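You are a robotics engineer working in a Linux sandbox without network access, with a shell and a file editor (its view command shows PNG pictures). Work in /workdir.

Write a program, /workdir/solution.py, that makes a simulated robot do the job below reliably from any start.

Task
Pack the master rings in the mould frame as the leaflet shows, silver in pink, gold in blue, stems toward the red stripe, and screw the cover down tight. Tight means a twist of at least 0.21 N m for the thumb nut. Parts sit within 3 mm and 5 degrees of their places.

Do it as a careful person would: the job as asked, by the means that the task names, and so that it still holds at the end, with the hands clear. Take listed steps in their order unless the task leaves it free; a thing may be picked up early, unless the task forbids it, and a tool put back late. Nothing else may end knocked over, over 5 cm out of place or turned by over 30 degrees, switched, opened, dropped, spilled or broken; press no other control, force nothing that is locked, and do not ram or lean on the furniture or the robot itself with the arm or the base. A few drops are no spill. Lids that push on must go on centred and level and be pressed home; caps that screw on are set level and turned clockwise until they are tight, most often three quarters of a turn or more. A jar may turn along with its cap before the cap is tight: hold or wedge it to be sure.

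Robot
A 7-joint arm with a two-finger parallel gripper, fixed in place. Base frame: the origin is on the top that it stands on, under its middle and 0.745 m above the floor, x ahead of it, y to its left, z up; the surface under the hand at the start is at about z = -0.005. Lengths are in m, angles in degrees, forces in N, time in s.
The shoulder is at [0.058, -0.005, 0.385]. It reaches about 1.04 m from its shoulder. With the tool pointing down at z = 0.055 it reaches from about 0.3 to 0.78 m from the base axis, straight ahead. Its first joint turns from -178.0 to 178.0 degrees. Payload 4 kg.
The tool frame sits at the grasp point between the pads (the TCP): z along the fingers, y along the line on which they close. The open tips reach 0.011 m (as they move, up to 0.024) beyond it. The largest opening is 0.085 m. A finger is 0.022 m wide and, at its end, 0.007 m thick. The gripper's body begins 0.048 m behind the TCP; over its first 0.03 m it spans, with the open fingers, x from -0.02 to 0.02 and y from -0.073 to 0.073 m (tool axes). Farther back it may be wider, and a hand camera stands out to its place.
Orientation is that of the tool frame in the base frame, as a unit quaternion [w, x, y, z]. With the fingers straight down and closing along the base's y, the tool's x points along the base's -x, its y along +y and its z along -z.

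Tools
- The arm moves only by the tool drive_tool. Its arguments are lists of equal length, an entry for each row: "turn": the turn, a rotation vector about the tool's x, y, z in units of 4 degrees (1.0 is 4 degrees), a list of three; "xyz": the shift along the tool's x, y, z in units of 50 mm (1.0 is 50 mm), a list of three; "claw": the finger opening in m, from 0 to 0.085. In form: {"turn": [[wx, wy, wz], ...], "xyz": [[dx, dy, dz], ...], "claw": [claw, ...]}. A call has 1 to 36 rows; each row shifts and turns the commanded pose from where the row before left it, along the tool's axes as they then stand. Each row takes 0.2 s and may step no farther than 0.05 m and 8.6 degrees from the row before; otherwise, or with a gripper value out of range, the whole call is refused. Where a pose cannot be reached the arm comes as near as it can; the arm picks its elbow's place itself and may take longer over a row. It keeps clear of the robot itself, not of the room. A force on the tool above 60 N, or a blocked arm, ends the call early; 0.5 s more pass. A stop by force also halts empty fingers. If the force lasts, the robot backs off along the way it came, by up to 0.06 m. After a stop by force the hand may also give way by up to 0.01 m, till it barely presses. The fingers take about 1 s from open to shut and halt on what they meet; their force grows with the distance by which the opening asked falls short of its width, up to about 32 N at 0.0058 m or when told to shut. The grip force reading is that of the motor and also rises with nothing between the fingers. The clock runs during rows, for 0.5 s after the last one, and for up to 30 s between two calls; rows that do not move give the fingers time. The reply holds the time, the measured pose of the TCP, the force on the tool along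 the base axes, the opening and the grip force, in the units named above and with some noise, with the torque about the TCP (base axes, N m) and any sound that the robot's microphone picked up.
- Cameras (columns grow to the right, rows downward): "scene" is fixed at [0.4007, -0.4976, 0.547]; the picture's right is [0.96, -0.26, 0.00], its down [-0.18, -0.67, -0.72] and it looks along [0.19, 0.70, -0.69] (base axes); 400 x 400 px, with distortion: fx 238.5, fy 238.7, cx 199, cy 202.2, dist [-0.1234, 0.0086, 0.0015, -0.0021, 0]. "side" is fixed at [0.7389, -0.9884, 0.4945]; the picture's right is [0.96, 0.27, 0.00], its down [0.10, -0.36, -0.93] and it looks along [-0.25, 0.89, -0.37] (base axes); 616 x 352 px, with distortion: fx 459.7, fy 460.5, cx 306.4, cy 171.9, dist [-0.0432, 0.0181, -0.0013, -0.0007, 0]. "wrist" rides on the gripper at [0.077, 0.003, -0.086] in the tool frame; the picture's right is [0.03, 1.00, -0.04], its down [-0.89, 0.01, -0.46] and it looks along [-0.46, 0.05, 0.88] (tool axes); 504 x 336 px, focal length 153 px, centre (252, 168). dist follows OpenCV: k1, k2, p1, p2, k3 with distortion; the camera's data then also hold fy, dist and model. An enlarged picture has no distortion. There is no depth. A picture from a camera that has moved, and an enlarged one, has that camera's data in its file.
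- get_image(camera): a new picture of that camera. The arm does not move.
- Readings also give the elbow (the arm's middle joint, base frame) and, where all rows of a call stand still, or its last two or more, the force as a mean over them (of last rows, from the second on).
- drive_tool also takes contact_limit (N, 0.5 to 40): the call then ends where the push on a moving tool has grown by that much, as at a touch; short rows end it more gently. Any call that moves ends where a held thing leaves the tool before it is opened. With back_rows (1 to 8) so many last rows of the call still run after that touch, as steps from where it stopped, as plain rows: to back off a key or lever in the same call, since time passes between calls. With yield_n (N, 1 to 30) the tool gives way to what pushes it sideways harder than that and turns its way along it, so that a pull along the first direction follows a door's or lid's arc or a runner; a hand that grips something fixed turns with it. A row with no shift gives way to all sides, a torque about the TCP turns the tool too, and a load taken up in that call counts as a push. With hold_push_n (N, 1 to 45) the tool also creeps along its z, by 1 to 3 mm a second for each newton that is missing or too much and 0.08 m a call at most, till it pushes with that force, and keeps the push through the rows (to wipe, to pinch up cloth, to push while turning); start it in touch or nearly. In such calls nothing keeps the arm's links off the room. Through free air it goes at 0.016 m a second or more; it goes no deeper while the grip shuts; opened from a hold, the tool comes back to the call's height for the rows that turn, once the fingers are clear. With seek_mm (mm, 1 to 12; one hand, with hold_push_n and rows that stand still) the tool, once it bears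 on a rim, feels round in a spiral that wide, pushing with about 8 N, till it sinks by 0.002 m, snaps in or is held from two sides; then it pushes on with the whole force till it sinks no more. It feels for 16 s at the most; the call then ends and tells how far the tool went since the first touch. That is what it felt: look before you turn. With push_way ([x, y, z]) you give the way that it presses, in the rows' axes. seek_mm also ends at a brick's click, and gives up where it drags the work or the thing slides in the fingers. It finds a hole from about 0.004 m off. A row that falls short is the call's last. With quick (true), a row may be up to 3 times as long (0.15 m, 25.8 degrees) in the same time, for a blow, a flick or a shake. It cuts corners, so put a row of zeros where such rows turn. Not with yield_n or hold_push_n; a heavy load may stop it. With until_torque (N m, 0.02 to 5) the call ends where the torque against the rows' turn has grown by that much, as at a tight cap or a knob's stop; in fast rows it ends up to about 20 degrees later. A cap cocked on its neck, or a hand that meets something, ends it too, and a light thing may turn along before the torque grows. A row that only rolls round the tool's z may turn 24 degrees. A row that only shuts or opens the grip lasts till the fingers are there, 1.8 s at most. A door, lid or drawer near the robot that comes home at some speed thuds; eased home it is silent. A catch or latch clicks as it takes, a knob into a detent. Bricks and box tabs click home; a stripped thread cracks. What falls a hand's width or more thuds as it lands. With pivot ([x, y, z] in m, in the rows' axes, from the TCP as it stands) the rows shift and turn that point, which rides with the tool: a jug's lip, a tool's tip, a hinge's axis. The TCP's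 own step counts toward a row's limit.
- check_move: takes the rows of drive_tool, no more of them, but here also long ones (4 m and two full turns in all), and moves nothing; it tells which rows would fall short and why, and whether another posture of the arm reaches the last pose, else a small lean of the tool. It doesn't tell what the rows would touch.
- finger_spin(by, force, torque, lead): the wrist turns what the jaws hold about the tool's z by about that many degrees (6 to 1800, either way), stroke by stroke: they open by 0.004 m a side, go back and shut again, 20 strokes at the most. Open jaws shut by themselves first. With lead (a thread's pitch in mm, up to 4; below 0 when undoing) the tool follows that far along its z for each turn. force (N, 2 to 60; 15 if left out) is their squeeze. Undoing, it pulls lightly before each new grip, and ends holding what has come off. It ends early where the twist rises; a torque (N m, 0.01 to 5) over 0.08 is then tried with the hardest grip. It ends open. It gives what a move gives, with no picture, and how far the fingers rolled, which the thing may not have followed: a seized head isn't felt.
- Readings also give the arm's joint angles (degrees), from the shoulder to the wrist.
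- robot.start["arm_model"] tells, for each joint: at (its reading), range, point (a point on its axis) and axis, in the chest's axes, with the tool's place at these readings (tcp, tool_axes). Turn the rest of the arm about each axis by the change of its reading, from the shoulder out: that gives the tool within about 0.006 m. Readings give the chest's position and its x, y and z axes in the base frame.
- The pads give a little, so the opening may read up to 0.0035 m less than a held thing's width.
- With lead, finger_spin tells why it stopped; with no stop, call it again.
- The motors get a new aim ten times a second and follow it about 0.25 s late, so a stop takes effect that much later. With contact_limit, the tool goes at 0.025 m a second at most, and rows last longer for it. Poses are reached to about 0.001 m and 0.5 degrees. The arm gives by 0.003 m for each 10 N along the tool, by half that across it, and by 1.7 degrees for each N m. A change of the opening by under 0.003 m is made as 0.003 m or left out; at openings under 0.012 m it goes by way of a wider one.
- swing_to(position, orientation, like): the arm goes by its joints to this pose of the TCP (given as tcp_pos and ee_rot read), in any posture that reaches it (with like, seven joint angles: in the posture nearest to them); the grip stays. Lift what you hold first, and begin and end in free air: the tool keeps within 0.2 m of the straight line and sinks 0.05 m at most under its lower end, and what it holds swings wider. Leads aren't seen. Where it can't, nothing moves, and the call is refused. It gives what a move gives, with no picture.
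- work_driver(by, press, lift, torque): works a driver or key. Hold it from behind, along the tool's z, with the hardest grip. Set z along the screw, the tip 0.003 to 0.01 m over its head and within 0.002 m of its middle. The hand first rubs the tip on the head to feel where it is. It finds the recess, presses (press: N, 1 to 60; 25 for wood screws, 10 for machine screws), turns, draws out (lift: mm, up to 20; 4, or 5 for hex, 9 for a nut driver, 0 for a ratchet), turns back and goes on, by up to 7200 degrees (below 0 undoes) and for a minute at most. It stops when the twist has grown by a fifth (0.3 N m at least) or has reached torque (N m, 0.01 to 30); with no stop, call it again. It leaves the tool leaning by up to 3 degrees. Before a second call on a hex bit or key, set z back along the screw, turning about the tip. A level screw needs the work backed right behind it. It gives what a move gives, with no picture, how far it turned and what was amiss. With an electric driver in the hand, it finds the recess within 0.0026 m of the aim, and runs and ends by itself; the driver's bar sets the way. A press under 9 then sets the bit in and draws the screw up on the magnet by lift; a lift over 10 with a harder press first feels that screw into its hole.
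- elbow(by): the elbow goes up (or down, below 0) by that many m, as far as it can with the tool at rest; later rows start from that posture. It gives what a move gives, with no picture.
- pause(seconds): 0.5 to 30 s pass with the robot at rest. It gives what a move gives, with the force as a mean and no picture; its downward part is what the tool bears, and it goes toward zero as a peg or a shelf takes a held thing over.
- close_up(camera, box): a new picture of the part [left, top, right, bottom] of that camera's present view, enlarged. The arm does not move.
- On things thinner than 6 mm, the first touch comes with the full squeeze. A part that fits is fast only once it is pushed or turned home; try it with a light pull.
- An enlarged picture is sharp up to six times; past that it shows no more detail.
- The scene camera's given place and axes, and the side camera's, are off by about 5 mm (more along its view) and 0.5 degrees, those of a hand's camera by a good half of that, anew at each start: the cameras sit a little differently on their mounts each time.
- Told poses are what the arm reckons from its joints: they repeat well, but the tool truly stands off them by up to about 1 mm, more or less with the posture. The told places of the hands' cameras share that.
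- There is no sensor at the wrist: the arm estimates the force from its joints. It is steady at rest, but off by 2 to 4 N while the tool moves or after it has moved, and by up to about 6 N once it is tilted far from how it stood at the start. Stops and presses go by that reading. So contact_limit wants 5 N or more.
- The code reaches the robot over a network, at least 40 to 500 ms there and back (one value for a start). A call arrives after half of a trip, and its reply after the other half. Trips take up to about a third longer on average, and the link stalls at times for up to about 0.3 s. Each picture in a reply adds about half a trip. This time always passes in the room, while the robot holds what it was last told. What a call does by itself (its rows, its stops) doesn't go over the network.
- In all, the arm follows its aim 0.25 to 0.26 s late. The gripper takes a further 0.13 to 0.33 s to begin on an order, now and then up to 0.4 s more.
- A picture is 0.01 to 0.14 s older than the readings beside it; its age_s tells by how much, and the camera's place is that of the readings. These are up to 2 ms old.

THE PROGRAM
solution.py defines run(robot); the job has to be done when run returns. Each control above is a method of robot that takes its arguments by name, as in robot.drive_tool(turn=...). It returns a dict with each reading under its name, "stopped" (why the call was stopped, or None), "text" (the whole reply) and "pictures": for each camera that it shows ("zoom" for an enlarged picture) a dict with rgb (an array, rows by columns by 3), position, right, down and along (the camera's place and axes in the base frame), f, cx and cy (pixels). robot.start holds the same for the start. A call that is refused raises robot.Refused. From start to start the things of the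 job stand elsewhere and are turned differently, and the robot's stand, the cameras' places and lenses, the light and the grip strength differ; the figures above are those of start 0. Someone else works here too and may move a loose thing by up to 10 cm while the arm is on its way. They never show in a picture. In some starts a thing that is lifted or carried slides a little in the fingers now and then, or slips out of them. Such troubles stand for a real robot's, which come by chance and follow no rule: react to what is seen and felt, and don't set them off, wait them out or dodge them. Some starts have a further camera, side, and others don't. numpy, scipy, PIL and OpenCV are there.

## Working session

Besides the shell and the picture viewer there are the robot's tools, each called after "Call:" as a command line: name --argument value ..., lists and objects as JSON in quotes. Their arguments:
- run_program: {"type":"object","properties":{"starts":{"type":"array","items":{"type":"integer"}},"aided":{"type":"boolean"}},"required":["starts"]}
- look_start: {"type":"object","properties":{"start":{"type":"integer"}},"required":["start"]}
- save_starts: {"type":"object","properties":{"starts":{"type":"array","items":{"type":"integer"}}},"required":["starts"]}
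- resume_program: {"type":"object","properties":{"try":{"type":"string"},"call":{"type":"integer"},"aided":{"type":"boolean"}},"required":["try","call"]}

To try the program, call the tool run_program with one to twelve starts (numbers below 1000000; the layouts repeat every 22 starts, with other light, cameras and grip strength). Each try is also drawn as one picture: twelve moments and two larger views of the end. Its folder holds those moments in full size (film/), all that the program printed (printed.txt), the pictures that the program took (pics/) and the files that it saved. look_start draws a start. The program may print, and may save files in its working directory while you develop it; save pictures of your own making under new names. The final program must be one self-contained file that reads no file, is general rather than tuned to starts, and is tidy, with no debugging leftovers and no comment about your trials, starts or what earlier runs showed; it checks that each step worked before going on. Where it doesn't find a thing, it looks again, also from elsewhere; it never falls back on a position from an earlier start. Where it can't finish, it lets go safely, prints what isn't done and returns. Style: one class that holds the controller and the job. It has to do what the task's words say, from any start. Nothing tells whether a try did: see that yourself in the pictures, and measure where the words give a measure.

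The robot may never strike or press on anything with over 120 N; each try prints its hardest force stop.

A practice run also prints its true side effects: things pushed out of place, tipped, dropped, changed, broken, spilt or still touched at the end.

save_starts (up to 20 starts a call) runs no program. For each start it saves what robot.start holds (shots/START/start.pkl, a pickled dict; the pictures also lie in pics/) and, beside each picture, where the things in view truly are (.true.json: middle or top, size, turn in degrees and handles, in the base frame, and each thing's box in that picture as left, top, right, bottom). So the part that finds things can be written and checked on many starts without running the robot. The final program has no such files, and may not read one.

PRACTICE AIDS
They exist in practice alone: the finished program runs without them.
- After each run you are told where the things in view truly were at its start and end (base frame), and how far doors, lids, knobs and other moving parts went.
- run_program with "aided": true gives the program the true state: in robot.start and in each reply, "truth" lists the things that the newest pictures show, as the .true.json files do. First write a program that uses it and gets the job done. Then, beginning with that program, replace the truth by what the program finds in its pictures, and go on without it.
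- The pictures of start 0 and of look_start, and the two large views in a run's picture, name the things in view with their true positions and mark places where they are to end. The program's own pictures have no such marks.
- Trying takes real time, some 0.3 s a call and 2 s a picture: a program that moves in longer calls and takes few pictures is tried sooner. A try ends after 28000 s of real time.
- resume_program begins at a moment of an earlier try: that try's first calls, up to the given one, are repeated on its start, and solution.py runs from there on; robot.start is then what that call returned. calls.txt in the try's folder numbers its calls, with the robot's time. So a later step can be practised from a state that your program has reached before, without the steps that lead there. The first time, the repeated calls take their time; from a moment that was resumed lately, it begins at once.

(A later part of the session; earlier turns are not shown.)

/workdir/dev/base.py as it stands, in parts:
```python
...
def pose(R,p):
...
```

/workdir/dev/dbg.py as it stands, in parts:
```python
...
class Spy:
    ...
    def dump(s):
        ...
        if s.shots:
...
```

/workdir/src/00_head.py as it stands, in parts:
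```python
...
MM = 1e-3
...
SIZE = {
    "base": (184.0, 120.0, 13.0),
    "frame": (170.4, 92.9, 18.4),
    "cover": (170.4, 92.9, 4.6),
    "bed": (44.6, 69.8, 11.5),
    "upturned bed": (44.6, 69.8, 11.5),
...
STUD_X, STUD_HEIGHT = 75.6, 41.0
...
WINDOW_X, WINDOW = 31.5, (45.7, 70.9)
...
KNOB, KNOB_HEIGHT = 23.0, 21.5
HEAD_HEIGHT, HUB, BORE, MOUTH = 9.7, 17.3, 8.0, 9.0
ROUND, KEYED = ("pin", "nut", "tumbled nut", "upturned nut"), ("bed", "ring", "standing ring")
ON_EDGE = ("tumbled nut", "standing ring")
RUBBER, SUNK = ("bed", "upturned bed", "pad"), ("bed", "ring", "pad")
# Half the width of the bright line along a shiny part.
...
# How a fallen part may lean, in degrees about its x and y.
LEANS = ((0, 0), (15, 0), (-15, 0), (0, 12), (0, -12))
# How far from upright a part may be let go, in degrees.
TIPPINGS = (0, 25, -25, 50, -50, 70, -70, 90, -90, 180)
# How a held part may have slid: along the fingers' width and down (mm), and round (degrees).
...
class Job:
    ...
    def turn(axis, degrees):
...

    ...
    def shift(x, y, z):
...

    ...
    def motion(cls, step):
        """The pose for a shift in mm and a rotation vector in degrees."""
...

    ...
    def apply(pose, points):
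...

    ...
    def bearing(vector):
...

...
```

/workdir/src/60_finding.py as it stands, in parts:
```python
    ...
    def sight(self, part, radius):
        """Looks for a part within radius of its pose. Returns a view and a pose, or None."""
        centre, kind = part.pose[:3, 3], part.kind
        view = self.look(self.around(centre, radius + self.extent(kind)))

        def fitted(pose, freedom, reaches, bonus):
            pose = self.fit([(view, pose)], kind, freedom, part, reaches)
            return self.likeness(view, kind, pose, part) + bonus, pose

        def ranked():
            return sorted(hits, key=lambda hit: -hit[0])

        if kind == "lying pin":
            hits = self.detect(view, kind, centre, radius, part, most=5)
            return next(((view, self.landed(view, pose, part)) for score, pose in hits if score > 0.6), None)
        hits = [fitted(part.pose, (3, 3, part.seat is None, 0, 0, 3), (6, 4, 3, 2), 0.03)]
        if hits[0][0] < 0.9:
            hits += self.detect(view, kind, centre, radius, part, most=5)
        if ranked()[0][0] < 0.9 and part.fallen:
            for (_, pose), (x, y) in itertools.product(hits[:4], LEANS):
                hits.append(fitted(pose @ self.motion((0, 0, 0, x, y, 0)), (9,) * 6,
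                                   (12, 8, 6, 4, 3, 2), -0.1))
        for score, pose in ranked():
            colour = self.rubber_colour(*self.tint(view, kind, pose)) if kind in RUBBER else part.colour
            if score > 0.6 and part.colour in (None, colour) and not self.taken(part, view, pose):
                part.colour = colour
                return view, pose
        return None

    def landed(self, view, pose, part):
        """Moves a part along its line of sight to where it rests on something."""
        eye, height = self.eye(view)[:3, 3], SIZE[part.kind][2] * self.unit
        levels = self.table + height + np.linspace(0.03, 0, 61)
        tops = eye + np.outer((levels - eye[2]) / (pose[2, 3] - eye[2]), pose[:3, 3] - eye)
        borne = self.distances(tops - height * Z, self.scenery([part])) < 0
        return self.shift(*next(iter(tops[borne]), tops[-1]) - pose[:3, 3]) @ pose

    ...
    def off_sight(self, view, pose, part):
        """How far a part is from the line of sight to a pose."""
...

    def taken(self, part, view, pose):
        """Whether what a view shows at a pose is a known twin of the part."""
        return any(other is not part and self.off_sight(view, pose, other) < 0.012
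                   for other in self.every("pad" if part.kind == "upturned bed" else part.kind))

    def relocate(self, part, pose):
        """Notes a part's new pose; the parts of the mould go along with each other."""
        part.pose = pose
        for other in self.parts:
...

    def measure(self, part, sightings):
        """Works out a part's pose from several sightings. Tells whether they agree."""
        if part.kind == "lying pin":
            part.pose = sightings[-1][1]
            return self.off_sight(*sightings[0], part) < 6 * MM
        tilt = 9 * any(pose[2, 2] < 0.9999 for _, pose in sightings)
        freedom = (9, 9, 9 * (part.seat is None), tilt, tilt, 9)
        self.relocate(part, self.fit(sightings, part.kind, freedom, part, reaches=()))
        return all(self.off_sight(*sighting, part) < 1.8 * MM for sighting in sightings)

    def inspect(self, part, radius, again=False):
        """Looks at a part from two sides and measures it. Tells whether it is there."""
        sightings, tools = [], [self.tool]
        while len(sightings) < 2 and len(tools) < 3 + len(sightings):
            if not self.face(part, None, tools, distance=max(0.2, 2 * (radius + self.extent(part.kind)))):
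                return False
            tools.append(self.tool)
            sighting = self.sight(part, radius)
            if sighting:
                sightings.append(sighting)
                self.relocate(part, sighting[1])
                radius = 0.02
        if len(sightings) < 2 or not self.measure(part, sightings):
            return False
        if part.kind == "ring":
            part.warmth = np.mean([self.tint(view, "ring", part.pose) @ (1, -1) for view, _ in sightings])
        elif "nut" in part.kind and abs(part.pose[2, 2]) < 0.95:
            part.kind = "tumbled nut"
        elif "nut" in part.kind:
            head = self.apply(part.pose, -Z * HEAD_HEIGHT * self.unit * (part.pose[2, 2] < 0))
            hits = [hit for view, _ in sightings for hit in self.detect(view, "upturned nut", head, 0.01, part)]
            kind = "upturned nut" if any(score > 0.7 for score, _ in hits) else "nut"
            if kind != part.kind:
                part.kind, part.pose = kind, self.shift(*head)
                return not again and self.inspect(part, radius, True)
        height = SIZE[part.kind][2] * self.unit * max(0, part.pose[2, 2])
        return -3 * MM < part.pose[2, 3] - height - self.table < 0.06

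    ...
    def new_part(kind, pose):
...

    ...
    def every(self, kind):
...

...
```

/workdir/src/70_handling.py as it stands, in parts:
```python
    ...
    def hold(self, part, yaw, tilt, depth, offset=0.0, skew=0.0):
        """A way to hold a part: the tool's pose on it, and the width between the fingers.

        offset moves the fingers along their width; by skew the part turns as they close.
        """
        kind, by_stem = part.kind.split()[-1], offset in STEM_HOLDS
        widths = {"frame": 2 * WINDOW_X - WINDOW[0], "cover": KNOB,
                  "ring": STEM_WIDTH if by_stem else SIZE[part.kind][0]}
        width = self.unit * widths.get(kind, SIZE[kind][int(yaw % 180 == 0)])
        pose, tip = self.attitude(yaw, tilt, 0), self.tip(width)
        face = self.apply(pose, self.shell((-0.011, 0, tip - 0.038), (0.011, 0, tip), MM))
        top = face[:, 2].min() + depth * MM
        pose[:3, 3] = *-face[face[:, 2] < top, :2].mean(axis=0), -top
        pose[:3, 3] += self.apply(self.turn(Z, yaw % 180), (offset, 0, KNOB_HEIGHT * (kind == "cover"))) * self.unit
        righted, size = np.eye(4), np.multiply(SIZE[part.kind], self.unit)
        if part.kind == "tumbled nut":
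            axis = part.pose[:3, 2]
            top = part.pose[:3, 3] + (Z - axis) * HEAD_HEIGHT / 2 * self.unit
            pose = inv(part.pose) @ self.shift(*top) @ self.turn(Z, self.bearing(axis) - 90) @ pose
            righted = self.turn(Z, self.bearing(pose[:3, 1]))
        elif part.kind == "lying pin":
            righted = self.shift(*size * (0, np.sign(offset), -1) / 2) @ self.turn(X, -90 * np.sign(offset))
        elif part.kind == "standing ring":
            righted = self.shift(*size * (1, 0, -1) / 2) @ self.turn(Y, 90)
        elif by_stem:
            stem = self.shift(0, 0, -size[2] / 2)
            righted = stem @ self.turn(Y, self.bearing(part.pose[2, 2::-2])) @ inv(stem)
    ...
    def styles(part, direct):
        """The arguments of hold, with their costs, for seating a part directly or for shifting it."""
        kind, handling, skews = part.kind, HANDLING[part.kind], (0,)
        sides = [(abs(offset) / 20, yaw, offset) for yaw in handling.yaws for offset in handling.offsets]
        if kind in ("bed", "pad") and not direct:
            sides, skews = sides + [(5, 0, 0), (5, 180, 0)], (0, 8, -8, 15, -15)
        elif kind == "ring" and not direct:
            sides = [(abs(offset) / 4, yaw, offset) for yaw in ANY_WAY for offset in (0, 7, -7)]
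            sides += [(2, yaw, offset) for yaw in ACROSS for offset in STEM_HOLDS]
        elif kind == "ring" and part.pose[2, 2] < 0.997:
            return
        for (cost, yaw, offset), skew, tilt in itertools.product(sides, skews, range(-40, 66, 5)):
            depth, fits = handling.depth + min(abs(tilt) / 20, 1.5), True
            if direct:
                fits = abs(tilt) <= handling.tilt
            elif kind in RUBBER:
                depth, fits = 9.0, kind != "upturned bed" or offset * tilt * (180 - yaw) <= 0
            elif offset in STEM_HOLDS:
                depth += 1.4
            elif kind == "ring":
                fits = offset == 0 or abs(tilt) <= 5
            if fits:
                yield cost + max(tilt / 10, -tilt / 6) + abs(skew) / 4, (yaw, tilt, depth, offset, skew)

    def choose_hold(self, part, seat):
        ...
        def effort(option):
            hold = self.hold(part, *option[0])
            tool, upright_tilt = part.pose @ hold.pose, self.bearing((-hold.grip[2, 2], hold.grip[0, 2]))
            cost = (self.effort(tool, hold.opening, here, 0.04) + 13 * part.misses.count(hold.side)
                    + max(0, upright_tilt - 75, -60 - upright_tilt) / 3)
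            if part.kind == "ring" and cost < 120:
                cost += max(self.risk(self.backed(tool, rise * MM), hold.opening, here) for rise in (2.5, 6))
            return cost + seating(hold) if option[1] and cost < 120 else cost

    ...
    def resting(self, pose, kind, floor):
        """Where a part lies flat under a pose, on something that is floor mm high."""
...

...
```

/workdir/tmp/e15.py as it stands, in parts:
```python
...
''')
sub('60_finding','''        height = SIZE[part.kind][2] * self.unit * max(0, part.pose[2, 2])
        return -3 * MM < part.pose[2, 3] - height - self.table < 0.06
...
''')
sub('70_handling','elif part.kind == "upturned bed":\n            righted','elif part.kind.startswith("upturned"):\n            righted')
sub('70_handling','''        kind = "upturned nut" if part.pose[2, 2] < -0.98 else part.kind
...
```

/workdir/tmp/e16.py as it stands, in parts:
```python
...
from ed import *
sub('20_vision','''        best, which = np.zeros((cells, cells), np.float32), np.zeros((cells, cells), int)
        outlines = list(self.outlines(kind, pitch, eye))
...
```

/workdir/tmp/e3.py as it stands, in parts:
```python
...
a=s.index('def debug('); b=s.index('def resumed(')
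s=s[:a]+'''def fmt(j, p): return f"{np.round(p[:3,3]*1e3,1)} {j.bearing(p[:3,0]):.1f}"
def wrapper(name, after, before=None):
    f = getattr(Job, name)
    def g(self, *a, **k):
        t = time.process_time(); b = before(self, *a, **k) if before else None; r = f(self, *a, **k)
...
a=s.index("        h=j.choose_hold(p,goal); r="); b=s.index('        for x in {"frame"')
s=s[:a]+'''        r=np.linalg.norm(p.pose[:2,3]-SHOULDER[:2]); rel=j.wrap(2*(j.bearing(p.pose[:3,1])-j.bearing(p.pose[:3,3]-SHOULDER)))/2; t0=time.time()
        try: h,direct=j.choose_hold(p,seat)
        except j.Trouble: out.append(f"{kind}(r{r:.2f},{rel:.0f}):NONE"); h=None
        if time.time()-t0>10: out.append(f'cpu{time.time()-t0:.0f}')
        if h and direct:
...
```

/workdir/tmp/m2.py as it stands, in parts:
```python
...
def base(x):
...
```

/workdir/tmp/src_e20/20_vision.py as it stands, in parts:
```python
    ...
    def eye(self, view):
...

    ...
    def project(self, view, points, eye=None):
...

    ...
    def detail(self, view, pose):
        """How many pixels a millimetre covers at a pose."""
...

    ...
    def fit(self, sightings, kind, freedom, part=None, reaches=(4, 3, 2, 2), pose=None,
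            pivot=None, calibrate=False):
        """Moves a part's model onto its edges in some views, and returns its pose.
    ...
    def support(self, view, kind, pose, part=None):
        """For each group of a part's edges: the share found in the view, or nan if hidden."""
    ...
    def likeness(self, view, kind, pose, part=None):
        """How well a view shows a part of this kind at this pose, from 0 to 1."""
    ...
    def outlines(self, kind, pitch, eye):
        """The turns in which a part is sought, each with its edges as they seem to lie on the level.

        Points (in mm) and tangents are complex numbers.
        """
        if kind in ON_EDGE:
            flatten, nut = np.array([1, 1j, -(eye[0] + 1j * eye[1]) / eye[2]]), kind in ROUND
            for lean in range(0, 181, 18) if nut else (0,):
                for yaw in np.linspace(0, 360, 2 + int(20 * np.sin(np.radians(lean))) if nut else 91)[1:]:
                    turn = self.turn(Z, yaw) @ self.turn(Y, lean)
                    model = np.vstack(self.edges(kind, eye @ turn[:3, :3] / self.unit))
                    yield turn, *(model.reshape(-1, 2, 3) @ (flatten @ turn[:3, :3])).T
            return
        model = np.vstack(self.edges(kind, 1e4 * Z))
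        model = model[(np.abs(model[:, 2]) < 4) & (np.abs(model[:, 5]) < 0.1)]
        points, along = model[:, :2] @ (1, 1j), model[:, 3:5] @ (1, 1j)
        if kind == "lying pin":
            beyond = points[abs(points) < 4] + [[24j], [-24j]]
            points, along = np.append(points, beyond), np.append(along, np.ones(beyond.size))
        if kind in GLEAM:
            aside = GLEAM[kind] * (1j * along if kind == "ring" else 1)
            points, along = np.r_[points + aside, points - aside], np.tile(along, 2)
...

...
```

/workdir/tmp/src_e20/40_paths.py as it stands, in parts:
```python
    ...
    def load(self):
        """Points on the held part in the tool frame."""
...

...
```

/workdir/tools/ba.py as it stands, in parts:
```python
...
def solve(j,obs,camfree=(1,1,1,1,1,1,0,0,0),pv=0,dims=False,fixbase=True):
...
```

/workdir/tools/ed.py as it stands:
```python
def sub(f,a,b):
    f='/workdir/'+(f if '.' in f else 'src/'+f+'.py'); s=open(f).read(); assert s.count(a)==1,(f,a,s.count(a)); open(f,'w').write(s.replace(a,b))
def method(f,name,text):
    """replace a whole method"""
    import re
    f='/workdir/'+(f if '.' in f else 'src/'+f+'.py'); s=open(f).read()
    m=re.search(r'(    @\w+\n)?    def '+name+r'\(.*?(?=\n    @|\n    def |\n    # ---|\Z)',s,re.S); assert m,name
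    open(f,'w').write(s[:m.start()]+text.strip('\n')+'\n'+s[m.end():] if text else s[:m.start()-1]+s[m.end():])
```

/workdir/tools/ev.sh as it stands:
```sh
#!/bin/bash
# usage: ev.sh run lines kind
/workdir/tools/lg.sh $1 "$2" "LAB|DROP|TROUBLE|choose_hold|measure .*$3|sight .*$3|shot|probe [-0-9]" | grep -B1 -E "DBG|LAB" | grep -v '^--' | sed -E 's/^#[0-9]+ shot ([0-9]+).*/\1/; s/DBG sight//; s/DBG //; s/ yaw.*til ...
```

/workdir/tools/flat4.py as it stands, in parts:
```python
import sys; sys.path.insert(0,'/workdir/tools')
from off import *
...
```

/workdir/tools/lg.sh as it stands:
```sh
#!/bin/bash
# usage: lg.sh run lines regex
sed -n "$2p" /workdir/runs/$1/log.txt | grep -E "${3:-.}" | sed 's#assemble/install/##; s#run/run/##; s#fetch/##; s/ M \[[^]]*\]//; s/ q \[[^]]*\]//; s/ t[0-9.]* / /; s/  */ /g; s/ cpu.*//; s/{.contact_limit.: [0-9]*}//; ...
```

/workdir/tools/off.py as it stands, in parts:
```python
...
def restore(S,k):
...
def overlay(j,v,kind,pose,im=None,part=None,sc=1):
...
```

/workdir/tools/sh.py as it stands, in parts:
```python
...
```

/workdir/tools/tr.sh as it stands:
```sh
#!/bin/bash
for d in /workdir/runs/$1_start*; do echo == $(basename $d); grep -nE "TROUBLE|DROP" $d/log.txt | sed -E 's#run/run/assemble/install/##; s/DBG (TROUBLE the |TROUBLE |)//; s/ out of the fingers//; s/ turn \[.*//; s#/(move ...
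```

View /workdir/tmp/a.png

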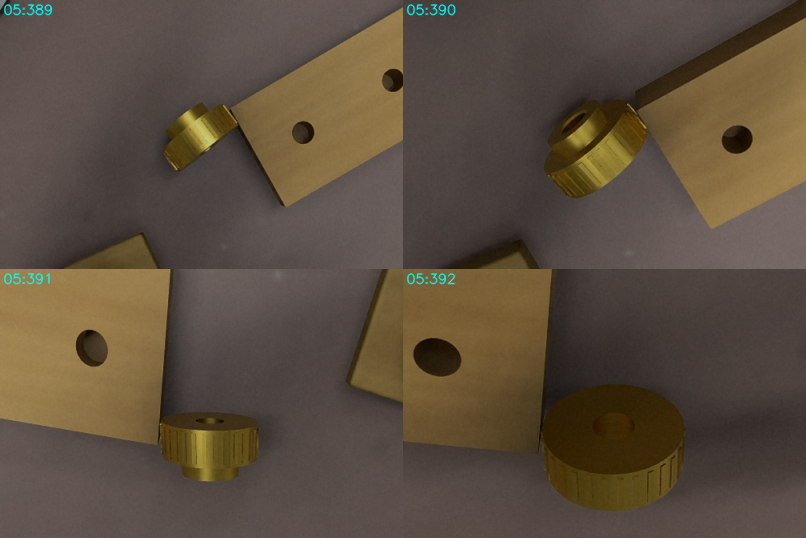

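```bash
cd /workdir && cat > tmp/e.py <<'E'
import sys; sys.path.insert(0,'/workdir/tools')
from ed import *
sub('70_handling','''        widths = {"frame": 2 * WINDOW_X - WINDOW[0], "cover": KNOB,
''','''        by_faces = part.kind == "tumbled nut" and yaw % 180 == 0
        widths = {"frame": 2 * WINDOW_X - WINDOW[0], "cover": KNOB, "nut": SIZE[kind][2 * by_faces],
''')
sub('70_handling','''            top = part.pose[:3, 3] + (Z - axis) * HEAD_HEIGHT / 2 * self.unit
''','''            top = part.pose[:3, 3] + (Z - axis) * (width if by_faces else HEAD_HEIGHT * self.unit) / 2
''')
sub('70_handling','''        elif kind == "ring" and part.pose[2, 2] < 0.997:
            return
''','''        elif kind == "ring" and part.pose[2, 2] < 0.997:
            return
        elif kind == "tumbled nut" and abs(part.pose[2, 2]) < 0.4:
            sides += [(8, 0, 0), (8, 180, 0)]
''')
sub('70_handling','''                    + max(0, upright_tilt - 75, -60 - upright_tilt) / 3)
''','''                    + max(0, upright_tilt - 75, -60 - upright_tilt) / 3 * (abs(hold.grip[1, 2]) < 0.9))
''')
method('60_finding','taken','''    def taken(self, part, view, pose):
        """Whether what a view shows at a pose is a known thing that looks like the part."""
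        twins = self.every("pad" if part.kind == "upturned bed" else part.kind)
        if part.kind == "pin":
            studs = np.multiply([(STUD_X, 0, STUD_HEIGHT), (-STUD_X, 0, STUD_HEIGHT)], self.unit)
            twins += [self.new_part("pin", self.base.pose @ self.shift(*stud)) for stud in studs]
        return any(other is not part and self.off_sight(view, pose, other) < 0.012 for other in twins)
''')
E
python tmp/e.py; tools/tr.sh 066 | sed -n '/start107/,/start93/p;/start94/,$p' | cut -c1-200 | head -50
```

```text
== 066_start107

341:DROP pin height 90
345:pin slipped place/close_in/face/try_travel
414:DROP pin height 104
418:pin slipped place/close_in/face/try_travel/swing
564:DROP pin height 66
568:pin slipped place/settle
812:DROP bed height 65
816:bed slipped place/settle
976:DROP ring height 81
980:ring slipped place/close_in/face/try_travel
1109:standing ring is not where it was pick/close_in +1595 +2248
2337:hand did not arrive (it fell short) pick/close_in/try_travel/arrive
2414:hand did not arrive (stopped in row 10: the force on the tool passed its limit at 76 N (the readings are 
2465:hand did not arrive (it fell short) pick/close_in/try_travel/arrive
3089:hand did not arrive (the force on the tool passed its limit at 70 N (the readings are from after the stop
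3160:hand did not arrive (it fell short) pick/close_in/try_travel/arrive
3286:ring is not where it was pick/close_in
== 066_start93
== 066_start94

334:DROP pin height 87
338:pin slipped place/close_in/face/try_travel
427:DROP pin height 227
431:pin slipped place/close_in/try_travel
546:pin slipped place/close_in/inspect/face/try_travel
680:pin slipped place/close_in/face/try_travel/swing +835
```

```bash
cd /workdir && tools/ev.sh 066_start94 427,550 pin | cut -c1-160; python tools/track.py 066_start94 'guide pin' | head -12; tools/ev.sh 066_start107 976,2470 ring | cut -c1-200 | head -60;  python tools/track.py 066_start107 'master ring' | head
```

```text
DROP pin height 227 turn [ 8.26 -2.87 0. ]
TROUBLE the pin slipped out of the fingers place/close_in/try_travel/follow/note
   none: 110 111
112 pin None r0.050 [377. -78.4 48. ] 30.0 [1. 1.]
113 pin None r0.020 [379.5 -62. 40.6] 29.4 [1. 0.1]
measure pin [373.8 -72.4 7.3] 31.8 True TRUE [24.9 57.2 -7.9] tilt 90/19
   none: 114 115
116 pin None r0.050 [377.9 -79.6 57. ] 31.4 [1. 1.]
   none: 117 118 119 120
121 pin None r0.050 [451.2 -72.7 63.7] 30.0 [1. 0.82]
122 pin None r0.020 [457.9 -72.1 63.7] 30.0 [1. 0.91]
measure pin [454.7 -69.8 48.8] 30.0 True TRUE [-48.4 101.6 -29.2] tilt 90/0
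choose_hold pin tilt 0 direct True side (0, 0)
123 pin None r0.015 [454.6 -70.1 49.8] 30.0 [ 1. nan]
124 pin None r0.015 [455.4 -69.6 50.4] 30.0 [ 1. nan]
measure pin [454.6 -70.1 49. ] 30.0 True TRUE [-48.2 101.8 -29.4] tilt 90/0
127TROUBLE the pin slipped out of the fingers place/close_in/inspect/face/try_travel/move/follow/note
shot 0 #8 assemble/take_stock/search/survey/sweep/ [504.  47.  20.] 137.0 0
shot 0 #8 assemble/take_stock/search/survey/sweep/ [477.  73.  20.] 47.0 0
shot 94 #286 place/check_grip/look [477.  74.  55.] 47.0 0
shot 95 #296 find_again/inspect/sight/look [528.  98.   1.] 9.0 90
shot 106 #344 place/check_grip/look [529.  98.  36.] 11.0 90
shot 107 #350 place/close_in/sight/look [442. 207. 251.] -34.0 180
shot 108 #366 find_again/inspect/sight/look [362.  -6.   1.] 30.0 90
shot 128 #450 find_again/inspect/sight/look [366.  -4.   1.] -150.0 90
shot 153 #549 find_again/inspect/sight/look [355.  14.   1.] 126.0 90
shot 181 #660 find_again/inspect/sight/look [389.   7.   1.] 127.0 90
DROP ring height 81 turn [2.15 2.41 0. ]
TROUBLE the ring slipped out of the fingers place/close_in/face/try_travel/follow/note
   none: 172 173
174 ring gold r0.050 [441.7 415.9 11.1] -27.4 [0.78 0.75]
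   none: 175 176 177 178 179 180 181 182 183 184 185 186 187 188 189
190 standing ring gold r0.050 [446.3 412.9 17.8] -46.6 [0.68 0.71]
   none: 191
192 standing ring gold r0.050 [442.1 407.9 38.5] -24.0 [0.66 1. ]
   none: 193
194 standing ring gold r0.020 [438.7 418.4 38.9] -46.2 [0.78 0.75]
measure standing ring [441.9 410. 23.5] -31.2 False TRUE [ 0.8 -0.8 -1.1] tilt 50/21
   none: 195 196
197 standing ring gold r0.140 [315.5 523.8 18. ] 85.3 [0.62 0.86]
198 standing ring gold r0.020 [317.7 524.4 18.4] 84.5 [0.56 0.82]
measure standing ring [318.3 519.1 29.6] 85.8 True TRUE [-110.5 -107.8 43.4] tilt 50/19
choose_hold standing ring tilt 15 direct False side (90, 0)
   none: 199
200 standing ring gold r0.015 [313.5 519.8 31.2] 84.6 [0.59 0.89]
201 standing ring gold r0.020 [292.9 526.4 30.9] -89.0 [0.59 0.64]
measure standing ring [304.6 534.9 3.7] -132.9 False TRUE [ 6.6 21.1 -175.5] tilt 50/90
TROUBLE the standing ring is not where it was pick/close_in
   none: 204 205 206 207 208 209
210 ring gold r0.140 [209.3 510.1 1.4] 108.4 [0.65 1. ]
   none: 211 212
213 ring gold r0.140 [315.6 619.6 15.8] 82.0 [0.47 1. ]
   none: 214 215 216 217 218
219 standing ring gold r0.050 [316.4 524.3 17.8] 83.8 [0.56 0.93]
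   none: 220
221 standing ring gold r0.050 [309.5 518.3 36.7] 83.1 [0.62 0.96]
222 standing ring gold r0.020 [318.8 515. 36.1] -106.0 [0.72 0.64]
measure standing ring [298.3 526.6 26.7] -117.0 False TRUE [ 52.3 -37.2 -160.7] tilt 50/105
223 standing ring gold r0.050 [341.3 514.6 48. ] -97.2 [0.75 0.75]
224 standing ring gold r0.020 [322.8 519.7 47.8] 84.3 [0.75 0.82]
measure standing ring [347.2 516.6 2.5] 83.0 False TRUE [-102.9 -0.6 -90. ] tilt 50/83
225 standing ring gold r0.050 [320.5 518.9 29.2] 86.5 [0.5 0.79]
   none: 226
227 standing ring gold r0.020 [311.6 520.1 29. ] 86.2 [0.56 0.75]
measure standing ring [318. 519.1 31.7] 86.6 False TRUE [-111.9 -111.3 7.6] tilt 50/7
228 standing ring gold r0.140 [340.4 519.3 17.9] -92.8 [0.72 0.75]
   none: 229 230
231 standing ring gold r0.140 [249. 503.3 32. ] -83.8 [0.78 0.82]
   none: 232 233
234 standing ring gold r0.140 [255. 506.3 48.1] -83.9 [0.81 0.79]
235 standing ring gold r0.020 [241.9 502.1 48.7] 94.4 [0.72 0.64]
measure standing ring [219.6 500.5 23.9] 95.8 False TRUE [-119.7 -147.8 -116.6] tilt 50/33
236 standing ring gold r0.140 [266.8 524. 29.7] 82.6 [0.75 0.82]
   none: 237 238 296 297 298 299 300 301 302
303 ring gold r0.030 [277.9 706.2 1.2] -100.3 [0.72 1. ]
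   none: 304 305 306
307 standing ring gold r0.030 [458. 275.5 17.8] 131.3 [0.67 0.85]
   none: 308 309 310 311
312 standing ring gold r0.030 [805.2 451.5 17.2] 157.6 [0.63 0.75]
313 standing ring gold r0.020 [806. 450.2 17.1] 161.8 [0.59 0.61]
measure standing ring [806.5 450.1 13.9] 162.1 True TRUE [336.1 145.8 107.5] tilt 50/25
choose_hold standing ring tilt 20 direct False side (90, 0)
   none: 314
315 standing ring gold r0.015 [811.1 464.7 14. ] -14.4 [0.65 1. ]
316 standing ring gold r0.020 [814.2 475. 13.8] -14.3 [0.78 0.83]
measure standing ring [813.4 472.7 14.3] -14.3 False TRUE [-347.4 -143.5 55.2] tilt 50/9
TROUBLE the standing ring is not where it was pick/close_in
shot 0 #6 assemble/take_stock/search/survey/sweep/ [374. 420.  18.] -8.0 0
shot 0 #6 assemble/take_stock/search/survey/sweep/ [435. 411.  18.] -5.0 0
shot 162 #718 place/check_grip/look [374. 420.  52.] -8.0 0
shot 163 #723 place/close_in/sight/look [413. 243. 137.] -137.0 2
shot 164 #725 place/close_in/sight/look [481. 214.  39.] -137.0 2
shot 166 #745 confirm/sight/look [481. 215.  17.] -137.0 0
shot 169 #769 place/check_grip/look [435. 412.  53.] -5.0 0
shot 170 #779 find_again/inspect/sight/look [436. 402.   7.] -9.0 50
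```

```bash
cd /workdir && python tools/show.py 3 0.66 066_start107:174 :175 :192 :194 :197 :313; tools/lg.sh 066_start107 2330,2416 'TROUBLE|choose|measure|limit|short'; tools/lg.sh 066_start107 3040,3090 'TROUBLE|choose|measure|limit|short'
```

```text
DBG TROUBLE the hand did not arrive (it fell short) pick/close_in/try_travel/arrive
DBG measure base [460.9 191. 8.8] -137.3 True TRUE [-0.1 -1.3 -0.9] yaw 0.3 tilt 0/0
DBG measure ring [522.6 532.3 34.1] 107.5 True TRUE [ -14.4 110.9 -121.9] yaw -116.5 tilt 50/67
DBG choose_hold ring yaw -45 tilt 65 direct False side (135, 0)
#1983 pick/close_in/try_travel 10 [503.6 499.8 92.3] F [3.1, -5.0, 2.2] gap 28.5 0.0 row 10: the force on the tool passed its limit at 76 N (the
DBG TROUBLE the hand did not arrive (row 10: the force on the tool passed its limit at 76 N (the readings are from after the stop)
#2578 find_again/inspect/face/try_travel/swing 0 [120.6 691.5 408.4] F [2.9, -5.3, -0.2] gap 10.5 2.4 the force on the tool passed its limit at 70 N (
DBG TROUBLE the hand did not arrive (the force on the tool passed its limit at 70 N (the readings are from after the stop)
```

View /workdir/tmp/a.png

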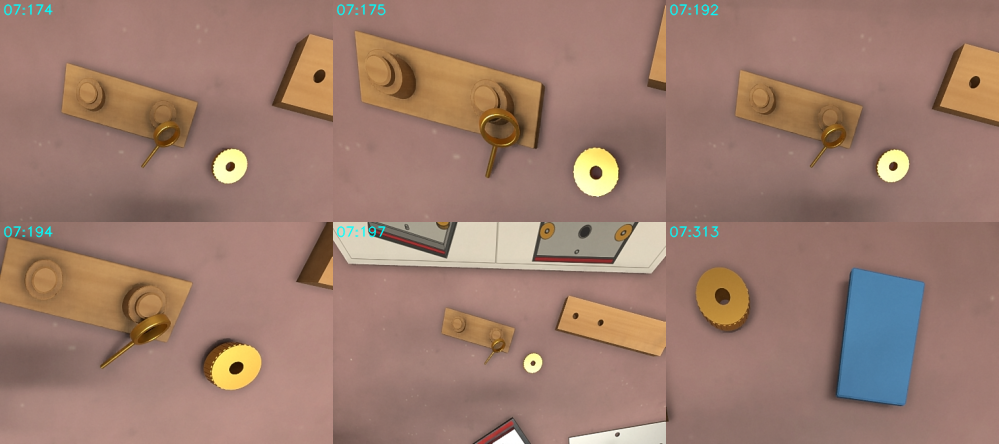

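```bash
cd /workdir && cat > tools/lean.py <<'E'
import sys; sys.path.insert(0,'/workdir/tools')
from off import *
import os
if not os.path.exists('/workdir/tmp/lean.pkl'):
    S=pickle.load(open('/workdir/runs/066_start107/shots.pkl','rb')); pickle.dump({k:dict(S[k],start=S[0]['start']) for k in list(range(172,202))+[312,313]},open('/workdir/tmp/lean.pkl','wb'))
D=pickle.load(open('/workdir/tmp/lean.pkl','rb'))
V={k:restore([s],0) for k,s in D.items()}
j=V[175][0]; part=[p for p in j.parts if p.colour=='gold'][0]
best=(0,None)
for x in (15,30):
  for y in (-45,45):
    for yaw in (-30,-15,0):
      for dz in (0,4):
        p=j.shift(.436,.402,.007+dz*MM)@j.turn(Z,yaw)@j.turn(X,x)@j.turn(Y,y)@j.shift(0,13.85*j.unit,3*j.unit)
        vs=[V[k][1] for k in (174,175,194)]
        for r in (12,8,6,4): 
            for v in vs: p=j.fit([(v,p)],'held ring',(3,3,3,9,9,9),part,(r,))
        p=j.fit([(v,p) for v in vs],'held ring',(9,)*6,part,(6,4,3,2))
        sc=np.mean([np.nanmean(j.support(v,'held ring',j.fit([(v,p)],'held ring',(1,1,1,1,1,1),part),part)) for v in vs])
        if sc>best[0]: best=(sc,p)
p=best[1]; print(best[0],p[:3,3],Rotation.from_matrix(p[:3,:3]).as_euler('ZXY',degrees=True)); np.save('/workdir/tmp/leanp.npy',p)
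ims=[]
for k in range(172,199):
    v=V[k][1]; j=V[k][0]; part=[q for q in j.parts if q.colour=='gold'][0]; out=[]
    for kind,q in (('ring',p),('held ring',p),('standing ring',max([p@j.shift(0,0,-3*j.unit)@j.turn(Y,s)@j.shift(0,0,11*j.unit) for s in (90,-90)],key=lambda q:q[2,2]))):
        f=j.fit([(v,q)],kind,(1,1,1,2,2,2),part); out.append(round(j.likeness(v,kind,f,part),2))
        if k in (174,175,194):
            u=j.project(v,p[None,:3,3])[0]; r=j.detail(v,p)*40
            ims.append(cv2.resize(cv2.getRectSubPix(overlay(j,v,kind,f,part=part,sc=3),(int(6*r),)*2,tuple(map(float,u*3))),(260,260),interpolation=cv2.INTER_AREA))
    e=j.apply(inv(p),j.eye(v)[:3,3]); print(k,f'{np.degrees(np.arccos(e[2]/norm(e))):.0f} {j.detail(v,p):.1f}',*out,end=' | ')
from PIL import Image
Image.fromarray(np.vstack([np.hstack(ims[i:i+3]) for i in range(0,9,3)])).save('/workdir/tmp/a.png')
E
OMP_NUM_THREADS=1 python tools/lean.py
```

```text
0.7135040885040885 [0.443 0.414 0.007] [-30.596   8.479   7.712]
172 8 1.9 0.46 0.78 0.0 | 173 29 2.0 0.22 0.63 0.0 | 174 9 1.7 0.45 0.78 0.0 | 175 22 2.4 0.38 0.44 0.0 | 176 34 3.0 0.19 0.51 0.0 | 177 9 1.6 0.37 0.83 0.0 | 178 20 1.7 0.31 0.64 0.0 | 179 9 1.5 0.35 0.83 0.0 | 180 33 1.6 0.18 0.49 0.0 | 181 7 1.0 0.22 0.85 0.0 | 182 23 1.0 0.26 0.46 0.0 | 183 7 0.9 0.23 0.79 0.0 | 184 36 1.0 0.21 0.55 0.0 | 185 8 0.9 0.26 0.76 0.0 | 186 21 1.0 0.14 0.48 0.0 | 187 8 0.8 0.35 0.67 0.0 | 188 34 0.9 0.17 0.53 0.0 | 189 9 1.7 0.42 0.73 0.0 | 190 27 1.8 0.31 0.62 0.0 | 191 22 2.3 0.44 0.32 0.0 | 192 9 1.6 0.39 0.78 0.0 | 193 30 2.7 0.15 0.57 0.0 | 194 30 2.5 0.21 0.57 0.0 | 195 9 1.5 0.35 0.88 0.0 | 196 33 1.6 0.09 0.49 0.0 | 197 8 0.9 0.26 0.81 0.0 | 198 29 2.0 0.0 0.0 0.0 | 
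```

View /workdir/tmp/a.png

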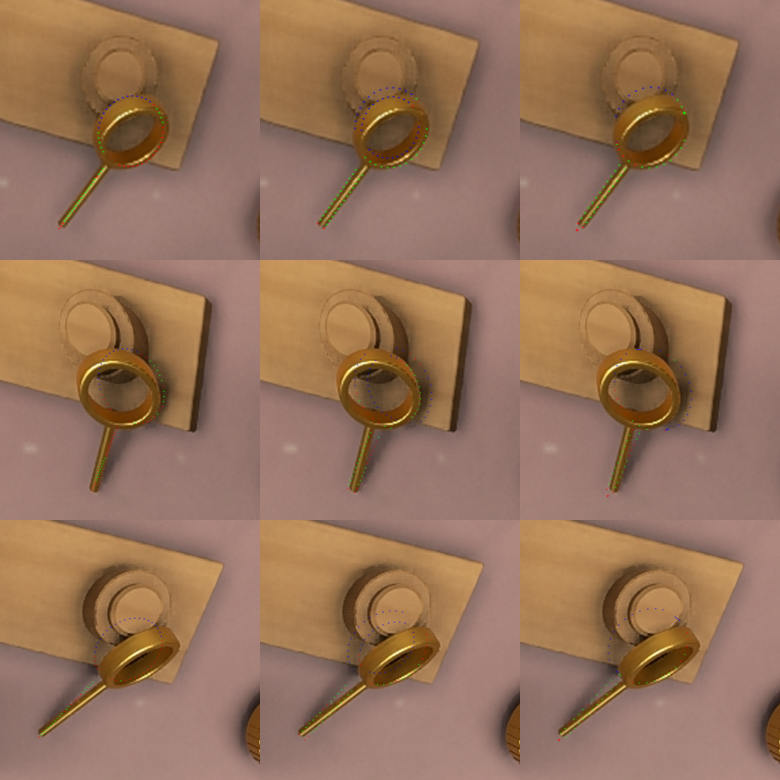

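```bash
cd /workdir && python - <<'E'
s=open('tools/lean.py').read()
a=s.index('best=(0,None)'); b=s.index('p=best[1]')
s=s[:a]+'''p0=np.load('/workdir/tmp/leanp0.npy')
def tri(px):
    A=np.zeros((3,3)); b=np.zeros(3)
    for k,c in zip((174,175,194),px):
        v=V[k][1]; u=j.project(v,p0[None,:3,3])[0]+(np.array(c)-130)/130*j.detail(v,p0)*40; E=j.eye(v)
        d=E[:3,:3]@np.r_[(u-v.centre)/v.f,1]; d/=norm(d); M=np.eye(3)-np.outer(d,d); A+=M; b+=M@E[:3,3]
    return np.linalg.solve(A,b)
c,t=tri([(131,131),(118,129),(140,137)]),tri([(60,228),(94,230),(41,213)]); print(c,t,norm(c-t)); y=(c-t)/norm(c-t)
best=(0,None)
for jj,_ in V.values(): jj.rests=[]
vs=[V[k][1] for k in (174,175,194)]
for roll in range(-80,81,10):
    p=j.shift(*c)@j.turn(Z,j.bearing(y)-90)@j.turn(X,np.degrees(np.arcsin(y[2])))@j.turn(Y,roll)@j.shift(0,0,3*j.unit)
    p=j.fit([(v,p) for v in vs],'held ring',(1,1,1,3,5,3),part,(3,2))
    sc=np.mean([np.nanmean(j.support(v,'held ring',j.fit([(v,p)],'held ring',(1,1,1,1,1,1),part),part)) for v in vs])
    if sc>best[0]: best=(sc,p)
'''+s[b:]
open('tools/lean.py','w').write(s)
E
cp tmp/leanp.npy tmp/leanp0.npy; OMP_NUM_THREADS=1 python tools/lean.py
```

```text
[0.443 0.414 0.015] [ 0.424  0.383 -0.003] 0.040267956812069884
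0.873015873015873 [0.444 0.412 0.016] [-31.905  25.386  45.822]
172 50 1.9 0.53 0.89 0.86 | 173 67 2.1 0.49 0.76 0.83 | 174 50 1.8 0.53 0.86 0.95 | 175 37 2.5 0.7 0.79 0.92 | 176 73 3.1 0.48 0.82 0.86 | 177 50 1.7 0.49 0.92 0.89 | 178 40 1.8 0.63 0.88 0.85 | 179 50 1.5 0.59 0.85 0.92 | 180 72 1.6 0.5 0.62 0.81 | 181 48 1.0 0.34 0.8 0.81 | 182 38 1.1 0.53 0.86 0.73 | 183 48 1.0 0.28 0.79 0.57 | 184 74 1.0 0.38 0.82 0.0 | 185 48 0.9 0.4 0.8 0.61 | 186 39 1.0 0.43 0.85 0.75 | 187 49 0.9 0.39 0.8 0.38 | 188 72 0.9 0.31 0.8 0.0 | 189 50 1.8 0.55 0.91 0.89 | 190 65 1.9 0.49 0.86 0.86 | 191 36 2.4 0.7 0.82 0.82 | 192 50 1.7 0.52 0.89 0.89 | 193 69 2.8 0.49 0.79 0.89 | 194 71 2.6 0.59 0.83 0.86 | 195 50 1.5 0.55 0.86 0.94 | 196 72 1.7 0.45 0.68 0.89 | 197 48 1.0 0.26 0.79 0.63 | 198 66 2.1 0.0 0.0 0.0 | 
```

View /workdir/tmp/a.png

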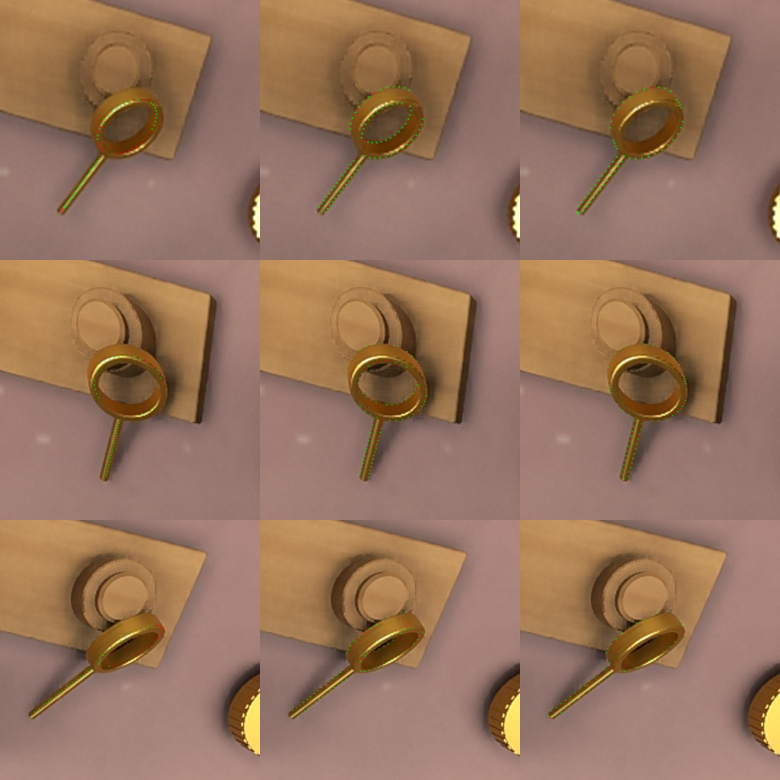

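```bash
cd /workdir && cat > tools/pairs.py <<'E'
import sys; sys.path.insert(0,'/workdir/tools')
from off import *
import re,os
data=[]
for d in sorted(glob.glob('/workdir/runs/0[56]*')):
    if not os.path.exists(d+'/shots.pkl'): continue
    ev=[]; seen=[]
    for l in open(d+'/log.txt'):
        m=re.match(r'#\d+ shot (\d+) (\S+)',l)
        if m: k,who=int(m[1]),m[2]
        m=re.match(r'DBG sight ((?:standing )?ring) (\w+) r([\d.]+) \[',l)
        if m: seen.append((k,m[1],m[2],float(m[3])))
        if re.match(r'DBG measure (standing )?ring',l) and 'find_again' in who: ev.append(seen[-2:])
    if ev:
        S=pickle.load(open(d+'/shots.pkl','rb'))
        data+=[(d[-12:],[(dict(S[e[0]],start=S[0]['start']),*e) for e in pair]) for pair in ev]
pickle.dump(data,open('/workdir/tmp/pairs.pkl','wb')); print(len(data))
E
OMP_NUM_THREADS=1 python tools/pairs.py
cat > tmp/e.py <<'E'
import sys; sys.path.insert(0,'/workdir/tools')
from ed import *
sub('60_finding','''            for (_, pose), (x, y) in itertools.product(hits[:4], LEANS):
                hits.append(fitted(pose @ self.motion((0, 0, 0, x, y, 0)), (9,) * 6,
                                   (12, 8, 6, 4, 3, 2), -0.1))
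''','''            hits += [fitted(leaning, (9,) * 6, (12, 8, 6, 4, 3, 2)[2 * (kind == "standing ring"):], -0.1)
                     for _, pose in hits[:4] for leaning in self.leanings(kind, pose)]
''')
sub('60_finding','''    def landed(self''','''    def leanings(self, kind, pose):
        """The poses in which a fallen part may lean on something."""
        leans, depth = (RING_LEANS, SIZE[kind][2] / 2) if kind == "standing ring" else (LEANS, 0)
        pivot = self.shift(0, 0, -depth * self.unit)
        return [pose @ pivot @ self.turn(X, x) @ self.turn(Y, y) @ inv(pivot) for x, y in leans]

    def landed(self''')
sub('00_head','''LEANS = ((0, 0), (15, 0), (-15, 0), (0, 12), (0, -12))
''','''LEANS = ((0, 0), (15, 0), (-15, 0), (0, 12), (0, -12))
RING_LEANS = list(itertools.product((0, 20), range(-80, 81, 20)))
''')
sub('60_finding','''        self.relocate(part, self.fit(sightings, part.kind, freedom, part, reaches=()))
        return all(''','''        self.relocate(part, self.fit(sightings, part.kind, freedom, part, reaches=()))
        if part.kind == "standing ring":
            views = [view for view, _ in sightings]
            poses = [self.fit([(view, pose) for view in views], part.kind, (2, 2, 2, 5, 5, 3), part)
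                     for pose in self.leanings(part.kind, part.pose)]
            part.pose = max(poses, key=lambda pose: self.agreement(views, part, pose))
            return self.agreement(views, part, part.pose) > 0.7
        return all(''')
sub('60_finding','''    def inspect(self''','''    def agreement(self, views, part, pose):
        """The least likeness that any of some views shows for a part at a pose."""
        return min(self.likeness(view, part.kind, self.fit([(view, pose)], part.kind, (1, 1, 0, 0, 0, 0), part), part)
                   for view in views)

    def inspect(self''')
E
python tmp/e.py; cat > tools/lean2.py <<'E'
import sys; sys.path.insert(0,'/workdir/tools')
from off import *
D=pickle.load(open('/workdir/tmp/lean.pkl','rb')); T=np.load('/workdir/tmp/leanp.npy'); S={}
def err(j,p): return f"d{norm(j.apply(p,-11*j.unit*Z)-j.apply(T,-3*j.unit*Z))*1e3:.0f} s{np.degrees(np.arccos(p[:3,1]@T[:3,1])):.0f} n{np.degrees(np.arccos(abs(p[:3,0]@T[:3,2]))):.0f}"
for k in (172,173,174,175,176,178,179,180,181,182,189,190,191,193,194,196):
    j,v=restore([D[k]],0); part=[q for q in j.parts if q.colour=='gold'][0]; j.look=lambda *a:v
    part.kind='standing ring'; part.pose=j.resting(j.shift(.43,.40,0),part.kind,0); t=time.time()
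    r=j.sight(part,.05); print(k,r and (round(j.likeness(v,part.kind,r[1],part),2),err(j,r[1])),f'{time.time()-t:.1f}s')
    if r: S[k]=r
for a,b in itertools.combinations(S,2):
    ra,rb=[(j.eye(S[k][0])-T)[:3,3] for k in (a,b)]
    if norm(ra/norm(ra)-rb/norm(rb))>.35 and (a+b)%3==0:
        ok=j.measure(part,[S[a],S[b]]); print(a,b,round(j.agreement([S[a][0],S[b][0]],part,part.pose),2),err(j,part.pose),end=' | ')
E
OMP_NUM_THREADS=1 python tools/lean2.py
```

```text
140
172 None 1.5s
173 (np.float64(0.71), 'd9 s24 n30') 1.5s
174 None 1.5s
175 None 1.5s
176 (np.float64(0.66), 'd13 s37 n48') 1.5s
178 None 1.5s
179 None 1.5s
180 None 1.6s
181 None 1.5s
182 None 1.5s
189 None 1.5s
190 (np.float64(0.75), 'd8 s24 n31') 1.5s
191 None 1.6s
193 (np.float64(0.62), 'd9 s37 n54') 1.6s
194 (np.float64(0.65), 'd8 s31 n30') 1.6s
196 None 1.6s
173 193 0.43 d11 s35 n86 | 176 190 0.0 d17 s29 n46 | 193 194 0.0 d17 s35 n44 | 
```

```bash
cd /workdir && cat > tmp/e.py <<'E'
import sys; sys.path.insert(0,'/workdir/tools')
from ed import *
sub('20_vision','''            flatten, nut = np.array([1, 1j, -(eye[0] + 1j * eye[1]) / eye[2]]), kind in ROUND
            for lean in range(0, 181, 18) if nut else (0,):
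                for yaw in np.linspace(0, 360, 2 + int(20 * np.sin(np.radians(lean))) if nut else 91)[1:]:
                    turn = self.turn(Z, yaw) @ self.turn(Y, lean)
''','''            flatten, nut = np.array([1, 1j, -(eye[0] + 1j * eye[1]) / eye[2]]), kind in ROUND
            for x, y in ON_EDGE[kind]:
                for yaw in np.linspace(0, 360, 2 + int(20 * np.sin(np.radians(y))) if nut else 91)[1:]:
                    turn = self.turn(Z, yaw) @ self.turn(X, x) @ self.turn(Y, y)
''')
sub('00_head','''ON_EDGE = ("tumbled nut", "standing ring")
''','''# How the parts that come to stand on edge may lean, in degrees about their x and y.
ON_EDGE = {"tumbled nut": [(0, y) for y in range(0, 181, 18)],
           "standing ring": [(0, 0), (0, 40), (0, -40), (25, 15), (25, -15), (25, 50), (25, -50)]}
''')
E
python tmp/e.py; sed -i 's/part.kind,0); t=/part.kind,int(sys.argv[1])); t=/' tools/lean2.py; OMP_NUM_THREADS=1 python tools/lean2.py 14 | sed 's/np.float64//'
```

```text
172 ((0.86), 'd4 s2 n2') 2.5s
173 ((0.8), 'd4 s36 n41') 2.5s
174 ((0.95), 'd2 s2 n3') 1.7s
175 ((0.89), 'd2 s1 n2') 2.6s
176 ((0.86), 'd3 s0 n2') 2.4s
178 ((0.97), 'd3 s2 n2') 1.5s
179 ((0.89), 'd4 s2 n3') 2.3s
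180 ((0.84), 'd1 s1 n1') 2.3s
181 ((0.77), 'd9 s7 n4') 2.4s
182 ((0.75), 'd7 s1 n5') 2.4s
189 ((0.98), 'd3 s2 n2') 1.5s
190 ((0.88), 'd1 s2 n2') 2.3s
191 ((0.93), 'd4 s8 n8') 1.5s
193 ((0.9), 'd4 s1 n1') 2.3s
194 ((0.81), 'd6 s6 n2') 2.3s
196 ((0.77), 'd11 s3 n2') 2.2s
172 173 0.7 d2 s4 n14 | 172 176 0.55 d1 s1 n34 | 172 182 0.0 d2 s3 n78 | 172 191 0.0 d3 s3 n79 | 172 194 0.0 d1 s2 n80 | 173 175 0.45 d1 s1 n68 | 173 178 0.72 d2 s5 n17 | 173 181 0.7 d2 s4 n13 | 173 193 0.0 d1 s3 n75 | 173 196 0.45 d2 s16 n17 | 174 180 0.0 d1 s2 n81 | 175 176 0.0 d1 s2 n82 | 175 179 0.0 d2 s3 n78 | 175 194 0.0 d1 s19 n78 | 176 178 0.48 d2 s1 n63 | 176 181 0.63 d2 s2 n36 | 176 190 0.0 d1 s1 n85 | 178 179 0.0 d1 s3 n78 | 178 194 0.49 d1 s1 n60 | 179 190 0.7 d2 s4 n13 | 179 193 0.0 d2 s3 n80 | 179 196 0.07 d2 s16 n64 | 180 189 0.0 d1 s2 n79 | 181 182 0.0 d2 s5 n72 | 181 191 0.0 d1 s2 n75 | 181 194 0.46 d2 s2 n80 | 182 190 0.36 d2 s3 n78 | 182 193 0.0 d2 s3 n79 | 182 196 0.0 d2 s2 n79 | 190 191 0.0 d1 s3 n81 | 191 193 0.0 d1 s1 n80 | 191 196 0.0 d1 s2 n78 | 193 194 0.0 d2 s3 n79 | 194 196 0.54 d1 s1 n37 | 
```

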